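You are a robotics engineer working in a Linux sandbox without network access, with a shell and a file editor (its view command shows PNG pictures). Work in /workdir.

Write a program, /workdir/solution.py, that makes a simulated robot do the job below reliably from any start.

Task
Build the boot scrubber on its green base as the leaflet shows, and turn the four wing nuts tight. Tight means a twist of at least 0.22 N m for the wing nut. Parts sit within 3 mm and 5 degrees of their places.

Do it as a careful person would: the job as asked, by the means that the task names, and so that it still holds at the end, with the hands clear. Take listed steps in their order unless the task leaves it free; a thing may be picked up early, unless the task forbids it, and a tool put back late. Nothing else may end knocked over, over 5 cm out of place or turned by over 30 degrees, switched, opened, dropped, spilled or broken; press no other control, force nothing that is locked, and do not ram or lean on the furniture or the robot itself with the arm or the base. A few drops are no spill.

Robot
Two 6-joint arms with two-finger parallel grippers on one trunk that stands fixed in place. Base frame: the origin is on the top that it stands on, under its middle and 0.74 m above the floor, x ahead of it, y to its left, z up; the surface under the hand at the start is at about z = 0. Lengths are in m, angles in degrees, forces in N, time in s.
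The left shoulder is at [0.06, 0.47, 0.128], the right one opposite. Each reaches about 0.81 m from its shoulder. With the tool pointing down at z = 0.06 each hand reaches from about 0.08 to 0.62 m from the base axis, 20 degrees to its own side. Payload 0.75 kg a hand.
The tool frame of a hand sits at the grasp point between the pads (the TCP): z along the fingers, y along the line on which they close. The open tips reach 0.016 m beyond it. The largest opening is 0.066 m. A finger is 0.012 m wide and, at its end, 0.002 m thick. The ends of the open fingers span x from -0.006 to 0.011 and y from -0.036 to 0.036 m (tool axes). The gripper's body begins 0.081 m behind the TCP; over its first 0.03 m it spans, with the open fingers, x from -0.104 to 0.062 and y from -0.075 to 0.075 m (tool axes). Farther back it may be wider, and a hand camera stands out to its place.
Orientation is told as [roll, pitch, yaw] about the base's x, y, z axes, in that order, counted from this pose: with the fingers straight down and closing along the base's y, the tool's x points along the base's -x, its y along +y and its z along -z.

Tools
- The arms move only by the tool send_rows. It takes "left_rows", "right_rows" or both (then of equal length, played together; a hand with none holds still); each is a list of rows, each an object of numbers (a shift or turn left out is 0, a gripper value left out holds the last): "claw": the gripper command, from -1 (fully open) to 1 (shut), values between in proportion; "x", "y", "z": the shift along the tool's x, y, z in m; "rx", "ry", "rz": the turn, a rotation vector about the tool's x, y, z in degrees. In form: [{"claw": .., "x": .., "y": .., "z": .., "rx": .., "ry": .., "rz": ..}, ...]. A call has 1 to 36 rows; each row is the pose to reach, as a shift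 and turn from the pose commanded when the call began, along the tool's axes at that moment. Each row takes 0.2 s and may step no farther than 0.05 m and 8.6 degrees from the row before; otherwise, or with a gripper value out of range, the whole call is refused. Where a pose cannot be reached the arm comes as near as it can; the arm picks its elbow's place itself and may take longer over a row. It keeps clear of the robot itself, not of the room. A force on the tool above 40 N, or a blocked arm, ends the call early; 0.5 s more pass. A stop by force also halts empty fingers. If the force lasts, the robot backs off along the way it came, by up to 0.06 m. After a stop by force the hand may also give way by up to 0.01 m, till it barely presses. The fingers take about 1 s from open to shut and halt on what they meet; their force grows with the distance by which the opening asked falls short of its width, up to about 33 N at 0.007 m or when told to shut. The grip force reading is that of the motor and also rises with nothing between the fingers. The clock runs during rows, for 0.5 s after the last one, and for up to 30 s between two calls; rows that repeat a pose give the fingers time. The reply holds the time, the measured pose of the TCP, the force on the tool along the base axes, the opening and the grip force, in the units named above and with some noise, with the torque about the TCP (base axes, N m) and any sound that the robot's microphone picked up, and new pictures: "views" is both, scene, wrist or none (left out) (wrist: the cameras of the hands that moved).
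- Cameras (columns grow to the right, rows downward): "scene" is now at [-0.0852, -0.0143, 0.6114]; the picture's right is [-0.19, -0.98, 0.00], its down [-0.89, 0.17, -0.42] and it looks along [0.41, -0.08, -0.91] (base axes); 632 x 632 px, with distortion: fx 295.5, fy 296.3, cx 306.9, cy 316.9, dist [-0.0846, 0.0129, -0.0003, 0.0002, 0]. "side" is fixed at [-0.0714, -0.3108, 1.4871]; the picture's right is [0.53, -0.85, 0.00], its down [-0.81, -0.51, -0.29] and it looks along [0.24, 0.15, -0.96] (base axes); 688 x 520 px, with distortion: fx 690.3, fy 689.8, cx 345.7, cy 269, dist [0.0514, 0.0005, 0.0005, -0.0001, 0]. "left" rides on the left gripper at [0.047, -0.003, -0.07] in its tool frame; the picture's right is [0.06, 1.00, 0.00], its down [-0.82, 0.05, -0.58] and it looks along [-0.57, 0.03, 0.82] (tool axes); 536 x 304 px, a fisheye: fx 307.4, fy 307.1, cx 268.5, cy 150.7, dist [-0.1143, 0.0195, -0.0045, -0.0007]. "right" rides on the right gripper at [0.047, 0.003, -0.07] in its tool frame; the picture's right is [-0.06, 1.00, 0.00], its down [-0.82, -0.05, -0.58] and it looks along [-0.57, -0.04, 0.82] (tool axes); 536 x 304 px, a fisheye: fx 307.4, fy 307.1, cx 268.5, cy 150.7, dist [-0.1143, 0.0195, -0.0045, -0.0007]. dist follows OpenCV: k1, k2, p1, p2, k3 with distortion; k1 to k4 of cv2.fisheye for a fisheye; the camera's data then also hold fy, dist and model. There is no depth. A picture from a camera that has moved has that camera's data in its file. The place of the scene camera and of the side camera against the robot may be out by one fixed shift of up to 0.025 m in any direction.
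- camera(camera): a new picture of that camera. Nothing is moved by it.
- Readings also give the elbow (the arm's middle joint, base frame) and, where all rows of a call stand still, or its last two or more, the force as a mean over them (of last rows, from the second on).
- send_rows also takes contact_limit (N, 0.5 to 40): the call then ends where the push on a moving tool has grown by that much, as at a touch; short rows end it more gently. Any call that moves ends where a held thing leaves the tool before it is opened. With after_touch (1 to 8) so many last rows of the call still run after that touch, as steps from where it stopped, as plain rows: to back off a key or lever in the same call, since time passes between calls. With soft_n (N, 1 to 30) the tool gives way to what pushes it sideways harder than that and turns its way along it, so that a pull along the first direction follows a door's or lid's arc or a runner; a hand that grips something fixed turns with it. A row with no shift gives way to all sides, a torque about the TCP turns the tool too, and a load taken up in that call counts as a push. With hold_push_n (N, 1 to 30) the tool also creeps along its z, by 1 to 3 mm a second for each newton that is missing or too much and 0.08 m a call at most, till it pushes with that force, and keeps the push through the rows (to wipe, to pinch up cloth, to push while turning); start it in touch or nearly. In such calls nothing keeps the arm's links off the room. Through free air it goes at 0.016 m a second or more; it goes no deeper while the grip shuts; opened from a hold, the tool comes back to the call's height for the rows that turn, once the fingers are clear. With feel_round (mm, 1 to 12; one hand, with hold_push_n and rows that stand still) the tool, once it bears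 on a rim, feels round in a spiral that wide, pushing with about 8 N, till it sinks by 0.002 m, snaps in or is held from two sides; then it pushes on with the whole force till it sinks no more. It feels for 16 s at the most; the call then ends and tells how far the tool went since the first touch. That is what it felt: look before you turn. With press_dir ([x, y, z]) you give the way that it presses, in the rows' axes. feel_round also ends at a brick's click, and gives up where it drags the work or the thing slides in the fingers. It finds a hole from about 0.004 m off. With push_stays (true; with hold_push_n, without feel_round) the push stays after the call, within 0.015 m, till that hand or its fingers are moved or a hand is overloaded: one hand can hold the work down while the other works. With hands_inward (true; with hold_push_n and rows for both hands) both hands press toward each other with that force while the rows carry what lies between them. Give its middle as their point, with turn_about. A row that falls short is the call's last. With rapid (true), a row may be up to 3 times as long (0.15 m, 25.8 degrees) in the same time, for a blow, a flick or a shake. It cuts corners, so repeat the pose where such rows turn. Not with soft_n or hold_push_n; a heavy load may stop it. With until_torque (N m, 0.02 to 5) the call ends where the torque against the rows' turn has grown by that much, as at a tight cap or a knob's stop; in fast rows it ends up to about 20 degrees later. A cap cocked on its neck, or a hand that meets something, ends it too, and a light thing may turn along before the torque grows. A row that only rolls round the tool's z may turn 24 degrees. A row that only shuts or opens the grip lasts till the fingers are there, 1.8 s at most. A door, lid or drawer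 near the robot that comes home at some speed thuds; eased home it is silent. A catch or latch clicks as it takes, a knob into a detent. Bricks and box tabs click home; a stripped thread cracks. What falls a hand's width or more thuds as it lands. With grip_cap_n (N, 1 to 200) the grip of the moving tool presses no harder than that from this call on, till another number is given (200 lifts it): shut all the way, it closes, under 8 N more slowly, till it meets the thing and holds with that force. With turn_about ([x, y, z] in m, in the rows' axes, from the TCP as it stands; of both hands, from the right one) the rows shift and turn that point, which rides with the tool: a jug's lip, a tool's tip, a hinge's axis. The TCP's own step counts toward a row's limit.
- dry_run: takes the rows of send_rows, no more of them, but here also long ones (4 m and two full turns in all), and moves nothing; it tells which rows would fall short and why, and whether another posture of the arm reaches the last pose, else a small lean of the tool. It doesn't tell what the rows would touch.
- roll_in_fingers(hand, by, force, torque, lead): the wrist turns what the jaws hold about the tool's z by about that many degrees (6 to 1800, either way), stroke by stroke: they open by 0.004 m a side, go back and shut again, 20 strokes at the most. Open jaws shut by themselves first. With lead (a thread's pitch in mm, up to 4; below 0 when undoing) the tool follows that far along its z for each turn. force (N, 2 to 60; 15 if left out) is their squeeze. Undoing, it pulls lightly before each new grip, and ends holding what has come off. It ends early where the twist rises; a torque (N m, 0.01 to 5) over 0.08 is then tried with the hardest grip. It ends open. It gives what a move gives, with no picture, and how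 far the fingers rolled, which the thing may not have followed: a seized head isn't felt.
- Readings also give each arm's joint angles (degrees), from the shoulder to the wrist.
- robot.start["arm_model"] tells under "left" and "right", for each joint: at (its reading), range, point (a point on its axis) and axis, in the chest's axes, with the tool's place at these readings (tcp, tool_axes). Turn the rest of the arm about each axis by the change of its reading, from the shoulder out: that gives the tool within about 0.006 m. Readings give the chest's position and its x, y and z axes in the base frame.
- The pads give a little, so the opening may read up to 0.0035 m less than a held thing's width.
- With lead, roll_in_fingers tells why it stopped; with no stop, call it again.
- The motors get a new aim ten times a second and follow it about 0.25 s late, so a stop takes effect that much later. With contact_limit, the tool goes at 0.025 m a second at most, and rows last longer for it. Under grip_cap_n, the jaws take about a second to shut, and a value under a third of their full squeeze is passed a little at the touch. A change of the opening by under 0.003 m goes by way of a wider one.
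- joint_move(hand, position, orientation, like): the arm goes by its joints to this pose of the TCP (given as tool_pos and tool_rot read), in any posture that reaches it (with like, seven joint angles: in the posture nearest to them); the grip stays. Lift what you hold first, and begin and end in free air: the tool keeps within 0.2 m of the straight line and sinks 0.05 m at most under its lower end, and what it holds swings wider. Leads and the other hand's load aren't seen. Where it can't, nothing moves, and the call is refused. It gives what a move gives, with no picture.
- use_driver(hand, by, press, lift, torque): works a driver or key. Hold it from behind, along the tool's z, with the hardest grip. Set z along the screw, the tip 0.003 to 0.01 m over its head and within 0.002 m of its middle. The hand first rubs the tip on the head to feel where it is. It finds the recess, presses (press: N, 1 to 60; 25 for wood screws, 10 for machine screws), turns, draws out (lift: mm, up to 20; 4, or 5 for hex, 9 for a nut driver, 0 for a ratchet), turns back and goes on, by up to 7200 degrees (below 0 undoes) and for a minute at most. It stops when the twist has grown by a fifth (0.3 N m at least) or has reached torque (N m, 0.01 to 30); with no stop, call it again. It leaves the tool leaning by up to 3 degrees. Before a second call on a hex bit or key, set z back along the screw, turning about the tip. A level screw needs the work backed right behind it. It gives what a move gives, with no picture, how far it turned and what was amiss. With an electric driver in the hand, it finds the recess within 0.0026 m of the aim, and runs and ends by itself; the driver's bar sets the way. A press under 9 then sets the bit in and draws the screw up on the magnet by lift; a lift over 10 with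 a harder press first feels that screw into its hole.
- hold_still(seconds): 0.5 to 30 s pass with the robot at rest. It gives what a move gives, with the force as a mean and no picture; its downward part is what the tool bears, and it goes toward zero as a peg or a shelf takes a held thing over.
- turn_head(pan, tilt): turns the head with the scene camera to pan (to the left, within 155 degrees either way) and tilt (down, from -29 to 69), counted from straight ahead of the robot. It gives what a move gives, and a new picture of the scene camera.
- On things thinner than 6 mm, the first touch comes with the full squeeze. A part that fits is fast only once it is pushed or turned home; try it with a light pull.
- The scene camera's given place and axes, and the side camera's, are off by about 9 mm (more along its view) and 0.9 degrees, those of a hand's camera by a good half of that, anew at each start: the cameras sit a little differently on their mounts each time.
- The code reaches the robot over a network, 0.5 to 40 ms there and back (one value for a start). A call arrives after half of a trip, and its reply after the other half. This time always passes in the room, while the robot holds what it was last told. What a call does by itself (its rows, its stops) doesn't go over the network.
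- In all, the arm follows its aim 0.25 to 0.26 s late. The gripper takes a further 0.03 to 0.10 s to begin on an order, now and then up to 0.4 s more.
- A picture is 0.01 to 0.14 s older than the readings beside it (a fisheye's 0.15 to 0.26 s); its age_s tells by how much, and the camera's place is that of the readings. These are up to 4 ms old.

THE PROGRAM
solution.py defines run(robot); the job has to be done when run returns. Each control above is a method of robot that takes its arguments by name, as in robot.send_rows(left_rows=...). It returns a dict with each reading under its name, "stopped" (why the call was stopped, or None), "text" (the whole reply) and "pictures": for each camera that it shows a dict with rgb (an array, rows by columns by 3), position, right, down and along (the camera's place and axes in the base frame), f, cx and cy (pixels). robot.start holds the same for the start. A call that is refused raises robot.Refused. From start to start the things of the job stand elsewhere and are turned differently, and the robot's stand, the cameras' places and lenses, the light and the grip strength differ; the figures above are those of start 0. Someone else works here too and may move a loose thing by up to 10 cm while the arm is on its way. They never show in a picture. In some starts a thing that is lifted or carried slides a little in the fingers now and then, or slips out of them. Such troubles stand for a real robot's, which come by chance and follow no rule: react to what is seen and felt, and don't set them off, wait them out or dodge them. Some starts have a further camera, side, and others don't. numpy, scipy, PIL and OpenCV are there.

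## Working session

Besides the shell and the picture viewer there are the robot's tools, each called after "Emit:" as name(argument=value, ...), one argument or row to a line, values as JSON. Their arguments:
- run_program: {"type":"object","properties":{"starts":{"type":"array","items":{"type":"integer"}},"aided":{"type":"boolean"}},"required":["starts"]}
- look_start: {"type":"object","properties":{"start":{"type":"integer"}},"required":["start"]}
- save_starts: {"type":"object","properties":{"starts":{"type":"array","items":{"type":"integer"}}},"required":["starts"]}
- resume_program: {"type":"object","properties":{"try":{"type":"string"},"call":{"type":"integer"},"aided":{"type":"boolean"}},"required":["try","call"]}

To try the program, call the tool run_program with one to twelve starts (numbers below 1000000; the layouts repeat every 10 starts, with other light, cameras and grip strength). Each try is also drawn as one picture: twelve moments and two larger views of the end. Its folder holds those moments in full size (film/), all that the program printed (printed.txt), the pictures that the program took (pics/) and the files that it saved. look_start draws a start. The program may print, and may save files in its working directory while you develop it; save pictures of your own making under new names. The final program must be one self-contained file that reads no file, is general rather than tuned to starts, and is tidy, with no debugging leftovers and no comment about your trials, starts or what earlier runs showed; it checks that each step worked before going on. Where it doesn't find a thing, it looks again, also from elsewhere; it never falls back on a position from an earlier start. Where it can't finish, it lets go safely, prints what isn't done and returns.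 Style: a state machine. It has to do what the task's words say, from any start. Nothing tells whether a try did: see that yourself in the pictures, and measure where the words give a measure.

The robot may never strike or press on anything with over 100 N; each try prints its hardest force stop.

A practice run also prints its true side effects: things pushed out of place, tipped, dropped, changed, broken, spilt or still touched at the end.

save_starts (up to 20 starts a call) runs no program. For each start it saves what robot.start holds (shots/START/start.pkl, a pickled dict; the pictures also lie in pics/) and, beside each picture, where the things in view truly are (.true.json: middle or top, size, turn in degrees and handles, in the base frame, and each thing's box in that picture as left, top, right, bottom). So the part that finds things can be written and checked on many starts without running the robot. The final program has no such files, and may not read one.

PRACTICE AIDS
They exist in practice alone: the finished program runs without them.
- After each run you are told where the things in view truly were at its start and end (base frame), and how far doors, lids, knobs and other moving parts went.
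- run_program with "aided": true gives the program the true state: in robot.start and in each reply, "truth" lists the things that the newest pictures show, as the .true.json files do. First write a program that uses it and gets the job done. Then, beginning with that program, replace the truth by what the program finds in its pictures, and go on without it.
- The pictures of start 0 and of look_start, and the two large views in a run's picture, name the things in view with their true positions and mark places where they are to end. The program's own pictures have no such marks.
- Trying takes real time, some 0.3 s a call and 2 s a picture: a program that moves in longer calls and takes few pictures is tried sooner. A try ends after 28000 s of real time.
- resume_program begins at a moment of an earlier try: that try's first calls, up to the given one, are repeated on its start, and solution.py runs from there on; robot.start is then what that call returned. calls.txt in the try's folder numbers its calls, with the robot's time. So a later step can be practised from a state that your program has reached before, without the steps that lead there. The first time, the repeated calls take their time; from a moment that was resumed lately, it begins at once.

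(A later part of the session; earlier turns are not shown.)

```bash
cd /workdir; cat src/h_kinds.py; cat src/k_plan.py
```

```text
# ---------------------------------------------------------------- the kinds of part and their places

class Grip:
    """A way to hold a part: the middle of the fingertips goes to `point` (mm, in the part's frame).

    With a `roll` the fingers take a fallen part by its top and bottom, or from below. It is then put down
    with a `lean` (about x, then y), as nearly upright as the hand allows, and tips over by itself.
    `spin` turns the whole grip about the part's own axis."""

    def __init__(self, point, width, slack, yaw, tilt, cost=0.0, roll=0, lean=(0, 0), spin=0):
        rolled = turn(X * roll * DEG)
        tip = np.array(point) * MM + rolled @ Z * 5 * MM * abs(np.sin(tilt * DEG))
        self.tool = pose(tip, rolled @ turn(Z * yaw * DEG) @ turn(Y * tilt * DEG) @ DOWN) @ pose(-PAD)
        self.tool = flat_pose(0, 0, 0, spin * DEG) @ self.tool
        self.width, self.opening = width * MM, (width + 2 * slack) * MM
        self.tilt, self.cost = abs(tilt) * DEG, cost + abs(tilt) / 10
        self.lean = pose(rotation=turn(Y * lean[1] * DEG) @ turn(X * lean[0] * DEG))

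    def set_over_table(self, solids):
        """Raises the leaning pose till both part and hand clear the table. A drop adds to the cost."""
        tool = self.lean @ self.tool
        part, *hand = (body.corners()[:, 2].min() for body in
                       (Body(solids, self.lean), Body(PALM, tool), *finger_bodies(tool, self.opening)))
        drop = max(0, part - min(hand) + MM)
        self.lean, self.cost = raised(self.lean, drop - part), self.cost + drop / (2 * MM)


def grips(points, width, slack, yaws=(0, 180), roll=0, cost=0):
    return [Grip(point, width, slack, yaw, tilt, cost + 1.5 * rank ** 0.5, roll, (56 * np.sign(roll) - roll, 0))
            for rank, point in enumerate(points) for yaw in yaws
            for tilt in (0, 8, -8, 16, -16, 26, -26, 36, -36, 45, -45)]


def hooks(xs, near, far, z):
    """Shut fingers that reach over a bare end of a part, from either side, to draw it nearer."""
    return [Grip((x, y, z), 0, 0, yaw, -tilt)
            for x in xs for y, yaw in ((far + 10, 90), (near - 10, -90)) for tilt in (36, 44, 52)]


class Posture:
    """A way in which a part lies, given over a flat pose at which its pattern is to be seen."""

    def __init__(self, pattern, least_score, turned=(0, 0, 0), shift=(0, 0, 0), level=0, yaws=(0,), flips=(), wobble=0.3):
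        """The pattern cannot tell apart turns by `yaws`, nor half turns about the y values in `flips`.

        The part may rock about x by `wobble`."""
        self.pattern, self.least_score, self.level = pattern, least_score, level * MM
        self.rest = pose(np.array(shift) * MM, Rotation.from_euler("zyx", turned[::-1], degrees=True).as_matrix())
        self.twins = [flat_pose(0, 0, 0, yaw * DEG) for yaw in yaws] + [flat_pose(0, 2 * y * MM, 0, np.pi) for y in flips]
        self.wobble, self.fallen = wobble * DEG, any(turned)


class Kind:
    def __init__(self, name, solids, mass, holes, turns, seats, postures, holds, rescues=(), draws=()):
        """`turns` are the yaws that a seat allows; seats are (x, y, z, yaw) on the base.

        `holds` grip the upright part, `rescues` the fallen one, and `draws` hook one that is out of reach."""
        self.name, self.solids, self.mass, self.postures = name, solids, mass, postures
        self.holes = np.outer(holes, X) * MM
        self.peg = (PIN_TOP if seats[0][2] < PIN_TOP else STUD_TOP) * MM
        self.turns = [flat_pose(0, 0, 0, yaw * DEG) for yaw in turns]
        corners = np.concatenate([solid.corners for solid in solids if solid.material not in (HOLE, RIDGE)])
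        flip = pose(Z * corners[:, 2].max(), turn(Y * np.pi))
        self.likenesses = [frame for spin in self.turns for frame in (spin, flip @ spin)
                           if norm(carry(frame, corners)[:, None] - corners).min(1).max() < MM]
        self.seats = [flat_pose(x * MM, y * MM, z * MM, yaw * DEG) for x, y, z, yaw in seats]
        self.grips, self.rescues, self.draws = sorted(holds, key=lambda grip: grip.cost), rescues, draws
        for grip in rescues:
            grip.set_over_table(solids)


def sole_kind(name, colour, y):
    return Kind(name + " sole brush", sole_brush(colour), 0.07, (-68, 68), (0, 180), [(0, a * y, 6, 0) for a in SIGNS],
                [Posture(sole_pattern(colour), 0.4),
                 Posture(fallen_sole_pattern(colour), 0.4, (-90, 0, 0), (0, 0, 14), wobble=4)],
                grips([(0, 0, 4)] + [(x, 0, 7) for x in (0, 36, -36, 64, -64)], 28, 7),
                grips([(x * a, 3, 8) for x in (60, 74) for a in SIGNS], 16, 7, roll=90)
                + grips([(x, 3, 22.5) for x in (0, 30, -30)], 45, 6, roll=90, cost=6)
                + grips([(x, 0, 12) for x in (0, 36, -36, 64, -64)], 28, 7, roll=180), hooks((-68, 68), -14, 14, 6))


ROUND = range(0, 360, 30)
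BLACK_SOLE, RED_SOLE = sole_kind("black", BLACK, 69), sole_kind("red", RED, 23)
BAR = Kind("scraper bar", SCRAPER_BAR, 0.2, (-112, 112), (0,), [(68 * a, 0, 22, -90 * a) for a in SIGNS],
           [Posture(BAR_PATTERN, 0.35, flips=(0, 11.5)),
            Posture(FALLEN_BAR_PATTERN, 0.35, (-90, 0, 0), (0, -13, 13), flips=(0,)),
            Posture(UPTURNED_BAR_PATTERN, 0.35, (129.4, 0, 0), (0, 12.4, 12.6), flips=(0,))],
           grips([(x, 11.5, 14) for x in (0, 40, -40, 72, -72)], 3, 9),
           grips([(x, 2, 2) for x in (0, 40, -40)], 4, 6, roll=90)
           + grips([(x, 0, 10) for x in (0, 40, -40)], 26, 7, roll=180, cost=3)
           + [grip for grip in grips([(108 * a, -1, 2) for a in SIGNS], 4, 6, roll=-90, cost=8) if grip.tilt < 20 * DEG],
           hooks((-110, 110), -9, 9, -1))
SPACER = Kind("spacer tube", SPACER_TUBE, 0.02, (0,), ROUND, [(x, y, 26, 0) for x, y in STUDS],
              [Posture(SPACER_PATTERN, 0.3),
               Posture(FALLEN_SPACER_PATTERN, 0.3, (0, 90, 0), (-17.5, 0, 10.9), yaws=range(0, 180, 30))],
              grips([(0, 0, 16)], 21.8, 8, ROUND),
              [Grip((3, 0, z), 21.8, 8, 90 - 90 * a, -a * tilt, 0, flip, (flip, max(tilt - 58, 0)))
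               for z, flip in ((17, 0), (18, 180)) for a in SIGNS for tilt in (45, 58, 68, 76)]
              + [Grip((0, 4, 17.5), 35, 6, yaw, tilt, 14, 90, (0, 90), -90)
                 for yaw in (0, 180) for tilt in range(-30, 31, 15)])
SIDE = Kind("side brush", SIDE_BRUSH, 0.16, (-68, 68), (0,), [(0, 112 * a, 61, 90 + 90 * a) for a in SIGNS],
            [Posture(SIDE_PATTERN, 0.45), Posture(FALLEN_SIDE_PATTERN, 0.45, (90, 0, 0), (0, 20, 17))],
            grips([(64 * a, 0, z) for z in (18, 30) for a in SIGNS], 34, 7),
            grips([(66 * a, -5, 20) for a in SIGNS], 40, 7, roll=-90)
            + grips([(x, 5, 20) for x in (0, 40, -40)], 40, 7, roll=90), hooks((-70, 70), -17, 17, 30))
STRIP = Kind("cover strip", COVER_STRIP, 0.04, (-68, 68), (0, 180), [(0, 112 * a, 101, 0) for a in SIGNS],
             [Posture(STRIP_PATTERN, 0.55, level=level) for level in (0, RACK_TOP)],
             grips([(x, 0, 1.5) for x in (0, 24, -24, 56, -56)], 28, 6),
             grips([(x, 2, 4) for x in (0, 40, -40)], 8, 7, roll=90), hooks((-68, 68), -14, 14, 0))
NUT = Kind("wing nut", WING_NUT, 0.02, (0,), ROUND, [(x, y, 109, 0) for x, y in STUDS],
           [Posture(NUT_PATTERN, 0.45, yaws=range(0, 180, 30)),
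            *(Posture(NUT_PATTERN, 0.35, (-90, 0, roll), (0, -7, 8.4), yaws=ROUND, wobble=3) for roll in (-22, 22)),
            Posture(NUT_PATTERN, 0.35, (-134, 0, 0), (0, -5, 14.4), yaws=ROUND, wobble=3),
            Posture(NUT_PATTERN, 0.35, (180, 0, 0), (0, 0, 19), yaws=range(0, 180, 30))],
           grips([(0, 0, 3)], 17.5, 7)
           + [grip for grip in grips([(0, 0, 3)], 17.5, 9, (30, -30, 150, 210), cost=3) if grip.tilt],
           grips([(0, 0, 6)], 12, 4, roll=90) + [Grip((0, 0, 11), 17.5, 7, yaw, tilt, 0, 180, (180, -2 * tilt * a))
                                                 for yaw, a in ((0, 1), (180, -1)) for tilt in (-42, 42)])
STEPS = ((RED_SOLE, BLACK_SOLE), (BAR,), (SPACER,), (SIDE,), (STRIP,), (NUT,))
SEARCH_ORDER = (SIDE, RED_SOLE, BLACK_SOLE, STRIP, BAR, SPACER, NUT)


class Part(Body):
    """A part that is `astray` has fallen, and may lie in any way on or against other things.

    It is `confirmed` where a hunt has found it at the place at which it was last believed to be."""

    def __init__(self, kind, frame):
        super().__init__(kind.solids, frame)
        self.kind, self.seat, self.astray, self.confirmed = kind, None, False, False

    @property
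    def upright(self):
        return self.frame[2, 2] > 0.9

    @property
    def grips(self):
        if self.astray:
            return [*self.kind.grips, *self.kind.rescues]
        return self.kind.grips if self.upright else self.kind.rescues

    def come_to_rest(self, frame):
        """Takes on a measured pose; of those that look alike, the one nearest to a known posture."""
        ups = np.array([posture.rest[2, :3] for posture in self.kind.postures])
        self.frame = max((frame @ likeness for likeness in self.kind.likenesses), key=lambda each: (ups @ each[2, :3]).max())

    def is_among(self, parts, radius):
        return any(part.kind is self.kind and norm(part.frame[:2, 3] - self.frame[:2, 3]) < radius for part in parts)


# ---------------------------------------------------------------- choosing the next move

FIRST_TWIST, LAST_TWIST = -140 * DEG, 150 * DEG


class Move:
    """One arm takes a part with a grip to a target pose: a seat on the base, or a spot on the table."""

    def __init__(self, arm, part, grip, target, seat=None, clearing=None, pull=None, entry=None, opening=None):
        """`clearing` is a part that this one lies in the way of. With a `pull` it is only slid that way.

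        `entry` and `opening` tell how the fingers come to the part, where that differs from the grip."""
        self.arm, self.part, self.grip, self.target, self.seat = arm, part, grip, target, seat
        self.clearing, self.pull, self.engaged = clearing, pull, False
        self.entry, self.opening = grip.tool if entry is None else entry, opening or grip.opening


class Planner:
    def __init__(self, cell):
        self.cell, self.bench = cell, cell.bench
        self.failed_grips = []

    def hand_room(self, arm, crowd, tools, opening):
        """The least room that the hand has at the poses; below zero if one is out of reach."""
        palms = np.array([backed_off(tool, 0.1)[:3, 3] for tool in tools]) - SHOULDERS[arm.side]
        if not all(map(arm.reaches, tools)) or ((norm(palms[:, :2]) < 0.175) & (palms[:, 2] < 0.03)).any():
            return -1.0
        return min(crowd.clearance(arm.bodies(joints_for(arm.side, tool), opening)[3:], 8 * MM) for tool in tools)

    def taking_room(self, arm, crowd, tool, opening):
        if any(norm(gap(tool, failed) * (1, 1, 1, 0.1, 0.1, 0.1)) < 0.012 for failed in self.failed_grips):
            return -1.0
        return self.hand_room(arm, crowd, [tool, backed_off(tool)], opening)

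    def can_take(self, arm, crowd, frame, grip):
        return self.taking_room(arm, crowd, frame @ grip.tool, grip.opening) > 2.5 * MM

    def hover_height(self, kind, target):
        """How far over its seat a part is brought before it is lowered."""
        return max(kind.peg, 0.05) + 0.014 + FEET - target[2, 3]

    def seatings(self, arm, part, grip, crowd):
        """Where the arm can best set a part held with the grip: (cost, seat, target), or None."""
        kind, found = part.kind, []
        strays = Crowd([other for other in self.bench.strays() if other is not part])
        for seat, spin in itertools.product(self.bench.free_seats(kind), kind.turns):
            target = self.bench.seat_frame(kind, seat) @ spin
            tools = [raised(target @ grip.tool, height) for height in (0, self.hover_height(kind, target))]
            if kind is NUT and arm is self.cell.arms_near(target[:3, 3])[0]:
                tools = needed = [arm.leaned(tool) for tool in tools]
            else:
                needed = [tools[0]] + [rocked(raised(tools[1], 0.005), sign * 3 * DEG) for sign in SIGNS]
            if all(map(arm.reaches, needed)):
                joints = joints_for(arm.side, tools[1])
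                stretch = max(0, 45 * DEG - joints[2]) / (10 * DEG)
                twist = joints[5] - arm.offsets[5] - (FIRST_TWIST if kind is NUT else 0)
                found.append((stretch + abs(twist) / (90 * DEG), seat, target, tools))
        for cost, seat, target, tools in sorted(found, key=lambda entry: entry[0]):
            room = self.hand_room(arm, crowd, tools, grip.width + 4 * MM)
            way = [Body(kind.solids, raised(target, height)) for height in np.arange(0, 0.11, 0.02)]
            if room > (3 * MM if kind is SPACER else 0) and strays.clearance(way, 2 * MM) > MM:
                return cost, seat, target
        return None

    def widest_release(self, arm, grip):
        """How far the fingers can open where they are, and on their way up."""
        crowd, tools = Crowd(self.cell.obstacles(arm)), [arm.tool, raised(arm.tool, 0.03)]
        openings = grip.width + np.array([14, 9, 4]) * MM
        return next((opening for opening in openings
                     if crowd.clearance([body for tool in tools for body in finger_bodies(tool, opening)]) > 1.5 * MM),
                    openings[-1])

    def direct_grips(self, kind):
        return [grip for grip in kind.grips if grip.tilt <= (0 if kind is NUT else 17 * DEG)]

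    def direct(self, parts, arms):
        """The best move that takes one of the parts straight to a seat, or None."""
        best = (np.inf, None)
        for part, arm in itertools.product(parts, arms):
            crowd = Crowd(self.cell.obstacles(arm, part))
            for grip in self.direct_grips(part.kind) if part.upright else ():
                tool = part.frame @ grip.tool
                if grip.cost >= best[0] or not arm.reaches(tool):
                    continue
                cost = grip.cost + abs(joints_for(arm.side, tool)[5]) / (150 * DEG)
                if cost < best[0] and self.can_take(arm, crowd, part.frame, grip):
                    seating = self.seatings(arm, part, grip, crowd)
                    if seating and cost + seating[0] < best[0]:
                        best = cost + seating[0], Move(arm, part, grip, seating[2], seating[1])
        return best[1]

    def spot_for(self, arm, part, grip, onward=True, away_from=None):
        """A pose on the table where the arm can put the part, and from where it can go on to a seat."""
        crowds = {each: Crowd(self.cell.obstacles(each, part)) for each in self.cell.arms}
        things = Crowd(self.bench.bodies(part) + ROOM + [each.bodies()[0] for each in self.cell.arms])
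        takers = [(each, hold) for each in self.cell.arms for hold in self.direct_grips(part.kind)[:12]
                  if onward and self.seatings(each, part, hold, crowds[each])]
        spots, room = self.bench.free_spots()
        stretch = [norm(spots - SHOULDERS[each.side]) for each in {arm, *(each for each, _ in takers[:1])}]
        cost = np.maximum(np.max(stretch, 0), 0.42) + 0.2 * norm(spots - part.frame[:3, 3]) - np.minimum(room, 0.08)
        if away_from is not None:
            cost += norm(spots - away_from.frame[:3, 3]) < 0.2
        lean, tool = grip.lean, grip.lean @ grip.tool
        for spot in spots[np.argsort(cost)[:250 if grip in part.kind.rescues else 70]]:
            frames = [flat_pose(*spot, yaw) for yaw in np.arange(0, 360, 22.5) * DEG]
            frames = [frame for frame in frames if arm.reaches(frame @ tool, 5 * DEG)]
            for frame in sorted(frames, key=lambda frame: abs(joints_for(arm.side, frame @ tool)[3:] * (1, 0, 1)).sum()):
                if (things.clearance([Body(part.solids, frame), Body(part.solids, frame @ lean)], 0.02) >= 0.018
                        and self.can_take(arm, crowds[arm], frame @ lean, grip)
                        and (not onward or any(each.reaches(frame @ hold.tool, 9 * DEG)
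                                               and self.can_take(each, crowds[each], frame, hold)
                                               for each, hold in takers))):
                    return frame @ lean
        return None

    def relay(self, parts, arms, clearing=None):
        """A move that brings one of the parts to a better place on the table, or None."""
        takes = [(grip.cost + abs(joints_for(arm.side, part.frame @ grip.tool)[5]) / (150 * DEG), arm, part, grip)
                 for part, arm in itertools.product(parts, arms) for grip in part.grips
                 if arm.reaches(part.frame @ grip.tool)]
        crowds = {(arm, part): Crowd(self.cell.obstacles(arm, part)) for part in parts for arm in arms}
        possible = (take[1:] for take in sorted(takes, key=lambda take: take[0])
                    if self.can_take(take[1], crowds[take[1:3]], take[2].frame, take[3]))
        for arm, part, grip in itertools.islice(possible, 4):
            target = self.spot_for(arm, part, grip, clearing is None, clearing)
            if target is None and (part.astray or not part.upright):
                target = self.spot_for(arm, part, grip, False)
            if target is not None:
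                return Move(arm, part, grip, target, clearing=clearing)
        return None

    def clear_way(self, parts, arms):
        """A move that takes away a loose part which keeps the hands from one of the parts, or None."""
        for part, other in itertools.product(parts, self.bench.parts):
            if other is not part and other.seat is None and Crowd([other]).clearance([part], 0.06) < 0.06:
                crowds = {arm: Crowd([body for body in self.cell.obstacles(arm, part) if body is not other])
                          for arm in arms}
                if any(arm.reaches(part.frame @ grip.tool) and self.can_take(arm, crowds[arm], part.frame, grip)
                       for arm in arms for grip in part.grips):
                    move = self.relay([other], self.cell.arms, part)
                    if move:
                        return move
        return None

    def tightest_entry(self, arm, crowd, part, grip):
        """How the fingers best get at a wedged part: less open, less deep, aside or canted. (room, entry, opening)"""
        itself, along = Crowd([part]), 10 * (len(part.kind.holes) > 1) or 2

        def merit(values):
            *shift, cant, narrowing = values
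            entry = grip.tool @ pose(PAD + np.array(shift) * MM, turn(X * cant * DEG)) @ pose(-PAD)
            tool, opening = part.frame @ entry, grip.opening - narrowing * MM
            room = min(self.taking_room(arm, crowd, tool, opening), itself.clearance(finger_bodies(tool, opening)) - MM)
            return min(room, 3 * MM) - 0.02 * MM * np.abs(values).sum(), entry, opening

        best = np.zeros(5)
        choices = ((-along, 0, along), (-2, 0, 2), (-3, 0), (-24, -16, -8, 0, 8, 16, 24), (0, 3, 6))
        for axis in (3, 4, 2, 0, 1, 3, 4):
            best = max((np.where(np.arange(5) == axis, value, best) for value in choices[axis]),
                       key=lambda values: merit(values)[0])
        return merit(best)

    def squeeze_in(self, parts, arms):
        """A move that takes a wedged part, with hardly any room for the fingers, to a free place; or None."""
        takes = []
        for part, arm in itertools.product(parts, arms):
            crowd = Crowd(self.cell.obstacles(arm, part))
            rooms = {grip: self.taking_room(arm, crowd, part.frame @ grip.tool, grip.opening) for grip in part.grips}
            takes += [(*self.tightest_entry(arm, crowd, part, grip), arm, part, grip)
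                      for grip in sorted(rooms, key=rooms.get)[-14:] if rooms[grip] > -1]
        for room, entry, opening, arm, part, grip in sorted(takes, key=lambda take: -take[0])[:4]:
            target = self.spot_for(arm, part, grip, False) if room > 0 else None
            if target is not None:
                return Move(arm, part, grip, target, entry=entry, opening=opening)
        return None

    def pushing_tool(self, arm, crowd, part, heading, length):
        """A pose behind the part from which the shut fingers can push it along the heading, or None."""
        way, corners = turn(Z * heading) @ X, part.corners()
        rear = corners[corners @ way < (corners @ way).min() + 8 * MM]
        tip, across = np.r_[rear.mean(0)[:2] - 0.016 * way[:2], rear[:, 2].min() + 2 * MM], np.cross(Z, way)
        for aside, tilt, quarter in itertools.product((0, 0.3, -0.3), (0, 20, 35), range(4)):
            spot = tip + across * aside * np.ptp(rear @ across)
            tool = pointing(spot, heading + quarter * np.pi / 2, tilt * DEG) @ pose(-PAD)
            tools = [raised(tool, 0.04), *between(tool, pose(way * length) @ tool, np.linspace(0, 1, 6))]
            if (Crowd([part]).clearance(finger_bodies(tool, 0)) > 2 * MM
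                    and min(self.taking_room(arm, crowd, tool, 0), self.hand_room(arm, crowd, tools, 0)) > 1.5 * MM):
                return tool
        return None

    def shove(self, parts, arms):
        """A move that pushes a part, which the fingers cannot get around, into the open; or None."""
        for length, part, arm in itertools.product((0.04, 0.08, 0.12, 0.16), parts, arms):
            crowd, things = Crowd(self.cell.obstacles(arm, part)), Crowd(self.bench.bodies(part) + ROOM)
            least, long = min(things.clearance([part]), 0) - MM, len(part.kind.holes) > 1
            for heading in yaw_of((part if long else self.bench.base).frame) + np.arange(0, 360, 180 if long else 30) * DEG:
                way = turn(Z * heading) @ X
                frames = [pose(way * done) @ part.frame for done in np.arange(0.01, length + MM, 0.01)]
                ends = [frames[-1]] + [flattened(frames[-1])] * (length > 0.1)
                if (on_table(frames[-1][:3, 3]) and things.clearance([Body(part.solids, each) for each in frames]) >= least
                        and any(self.can_take(arm, crowd, end, grip) for end in ends for grip in part.grips)):
                    tool = self.pushing_tool(arm, crowd, part, heading, length + 0.01)
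                    if tool is not None:
                        return Move(arm, part, part.grips[0], frames[-1], pull=way * (length + 0.01),
                                    entry=inverse(part.frame) @ tool)
        return None

    def drag(self, parts, arms):
        """A move that draws one end of a part, which lies too far away to be gripped, toward a shoulder."""
        for length, part, arm in itertools.product((0.09, 0.06, 0.035), parts, arms):
            if not part.upright or norm(part.frame[:2, 3] - SHOULDERS[arm.side][:2]) < 0.55:
                continue
            crowd, things = Crowd(self.cell.obstacles(arm, part)), Crowd(self.bench.bodies(part) + ROOM)
            for grip in sorted(part.kind.draws, key=lambda grip: grip.tilt):
                tool = part.frame @ grip.tool
                pull = -unit(tool[:3, 2] * (1, 1, 0)) * length
                end = np.sign(grip.tool[0, 3]) * abs(part.kind.holes).max()
                pivot = pose(carry(part.frame, -0.6 * end * X))
                swing = np.cross(part.frame[:3, 0], pull)[2] / (1.6 * end)
                frames = [pivot @ flat_pose(0, 0, 0, swing * done) @ inverse(pivot) @ part.frame for done in (0.5, 1)]
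                if (self.hand_room(arm, crowd, [raised(tool, 0.04), tool, pose(pull) @ tool], 0) > MM
                        and things.clearance([Body(part.solids, frame) for frame in frames], 0.01) > 5 * MM):
                    return Move(arm, part, grip, frames[1], pull=pull)
        return None

    def best_move(self, parts, arms, clearing=None):
        """Parts on or close to the base go first: what is built there would soon be in the hand's way."""
        if clearing is not None:
            return self.relay(parts, arms, clearing)
        close = [part for part in parts if Crowd([self.bench.base]).clearance([part], 0.05) < 0.05]
        fallen, others = [part for part in close if part.astray], [part for part in parts if part not in close]
        beside = [part for part in fallen if part.corners()[:, 2].min() < 4 * MM]
        ways = ((self.direct, close), (self.relay, close), (self.shove, beside), (self.squeeze_in, fallen),
                (self.shove, fallen), (self.direct, others), (self.relay, others), (self.clear_way, parts),
                (self.drag, parts), (self.squeeze_in, parts), (self.shove, parts))
        return next(filter(None, (way(some, arms) for way, some in ways)), None)
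```

```bash
cd /workdir; python3 - <<'E'
import glob,cv2,numpy as np
fs=sorted(glob.glob('runs/035_start110*/d*_watch.jpg'))
print(len(fs))
for f in fs: print(f, cv2.imread(f).shape)
ims=[]
for f in fs:
    im=cv2.imread(f); 
    if im.shape[1]!=1080: im=cv2.resize(im,(1080,270))
    im=cv2.resize(im,(720,180)); cv2.putText(im,f.split('start')[1][:14],(4,14),0,0.45,(0,255,255),1); ims.append(im)
while len(ims)%2: ims.append(np.zeros_like(ims[0]))
rows=[np.hstack(ims[i:i+2]) for i in range(0,len(ims),2)]
cv2.imwrite('v/a.jpg',np.vstack(rows[:7]))
if rows[7:]: cv2.imwrite('v/b.jpg',np.vstack(rows[7:]))
E
grep -n "WING_NUT" -A12 src/e_parts.py | head -60; grep -h "GOT\|WATCH\|DROP" runs/035_start1103/log.txt
```

```text
30
runs/035_start1100/d149_6_watch.jpg (270, 1080, 3)
runs/035_start1100/d181_6_watch.jpg (270, 1080, 3)
runs/035_start1100/d246_8_watch.jpg (270, 1080, 3)
runs/035_start1101/d123_7_watch.jpg (270, 1080, 3)
runs/035_start1101/d182_8_watch.jpg (270, 1080, 3)
runs/035_start1102/d157_3_watch.jpg (270, 1080, 3)
runs/035_start1102/d219_6_watch.jpg (270, 1080, 3)
runs/035_start1102/d247_6_watch.jpg (270, 1080, 3)
runs/035_start1103/d157_5_watch.jpg (270, 1080, 3)
runs/035_start1103/d202_4_watch.jpg (270, 1080, 3)
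runs/035_start1103/d248_3_watch.jpg (270, 1080, 3)
runs/035_start1104/d140_2_watch.jpg (270, 1080, 3)
runs/035_start1104/d208_6_watch.jpg (270, 1080, 3)
runs/035_start1104/d233_6_watch.jpg (270, 1080, 3)
runs/035_start1105/d221_9_watch.jpg (270, 1080, 3)
runs/035_start1105/d248_9_watch.jpg (270, 1080, 3)
runs/035_start1106/d142_9_watch.jpg (270, 1080, 3)
runs/035_start1106/d169_9_watch.jpg (270, 1080, 3)
runs/035_start1106/d211_8_watch.jpg (270, 1080, 3)
runs/035_start1106/d252_7_watch.jpg (270, 1080, 3)
runs/035_start1107/d105_0_watch.jpg (270, 1080, 3)
runs/035_start1107/d133_0_watch.jpg (270, 1080, 3)
runs/035_start1107/d161_0_watch.jpg (270, 1080, 3)
runs/035_start1107/d193_2_watch.jpg (270, 1080, 3)
runs/035_start1107/d223_2_watch.jpg (270, 1080, 3)
runs/035_start1108/d110_0_watch.jpg (270, 1080, 3)
runs/035_start1108/d206_6_watch.jpg (270, 1080, 3)
runs/035_start1108/d230_6_watch.jpg (270, 1080, 3)
runs/035_start1109/d220_4_watch.jpg (270, 1080, 3)
runs/035_start1109/d250_4_watch.jpg (270, 1080, 3)
26:WING_NUT = [lathe(0, 0, [(8.8, 0.2), (8.5, 11.9)], STEEL), mouth(0, 0, 12, 8.5, RIDGE), mouth(0, 0, 12.1, 4.4),
27-            mouth(0, 0, 0.15, 8.7, RIDGE), mouth(0, 0, 0.05, 4.4),
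28-            *(plate(WING * (a, 1), (-1.8, 1.8), BLADE) for a in SIGNS),
29-            *(plate(np.r_[WING[i:i + 2], WING[i:i + 2] + (0, 0.15)] * (a, 1), (-1.8, 1.8), RIDGE)
30-              for a in SIGNS for i in (4, 5))]
31-SPUN_NUT = [lathe(0, 0, [(14, 0), (20, 12), (20, 19)], CLUTTER, 12, False)]
32-LEAFLET = [plate([(0, 0), (157, 260), (165, 255), (10, 0)], (-217, 217), PAPER)]
33-PALM = [box((-20, 20), (-75, 75), (-110, -81), CLUTTER, False), box((-38, 32), (-30, 30), (-225, -95), CLUTTER, False),
34-        box((-104, -38), (-22, 22), (-140, -98), CLUTTER, False), box((20, 62), (-12, 12), (-92, -72), CLUTTER, False)]
35-ARM_FOOT = [lathe(0, 0, [(108, -128), (108, -120), (72, -50)], CLUTTER, 8, False),
36-            box((-200, -60), (-50, 50), (-128, -60), CLUTTER, False)]
37-ARM_LINKS = ([box((-32, 32), (-58, 58), (-55, 18), CLUTTER, False)],
38-             [box((-24, 24), (-42, 42), (-15, 318), CLUTTER, False), box((-24, 80), (-52, 52), (255, 322), CLUTTER, False)],
[62 158 c15] GOT U [-0. -0.  1.] False
[64 166 c15] DROP [118.  75.  63.]
[95 280 c30] GOT U [0. 0. 1.] False
[96 285 c30] DROP [ 81. 149.  57.]
[130 410 c46] GOT S [ 0.37 -0.93  0.01] True
[146 455 c53] GOT S [ 0.38 -0.93 -0.02] True
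[157 487 c53] WATCH d157_5_watch.jpg
[173 536 c59] GOT S [-0.37 -0.93  0.  ] True
[190 581 c65] GOT S [ 0.38 -0.93 -0.02] True
[202 611 c66] WATCH d202_4_watch.jpg
[216 655 c72] GOT S [-0.37 -0.93  0.01] True
[235 700 c77] GOT S [-0.37 -0.93 -0.01] True
[248 733 c78] WATCH d248_3_watch.jpg
```

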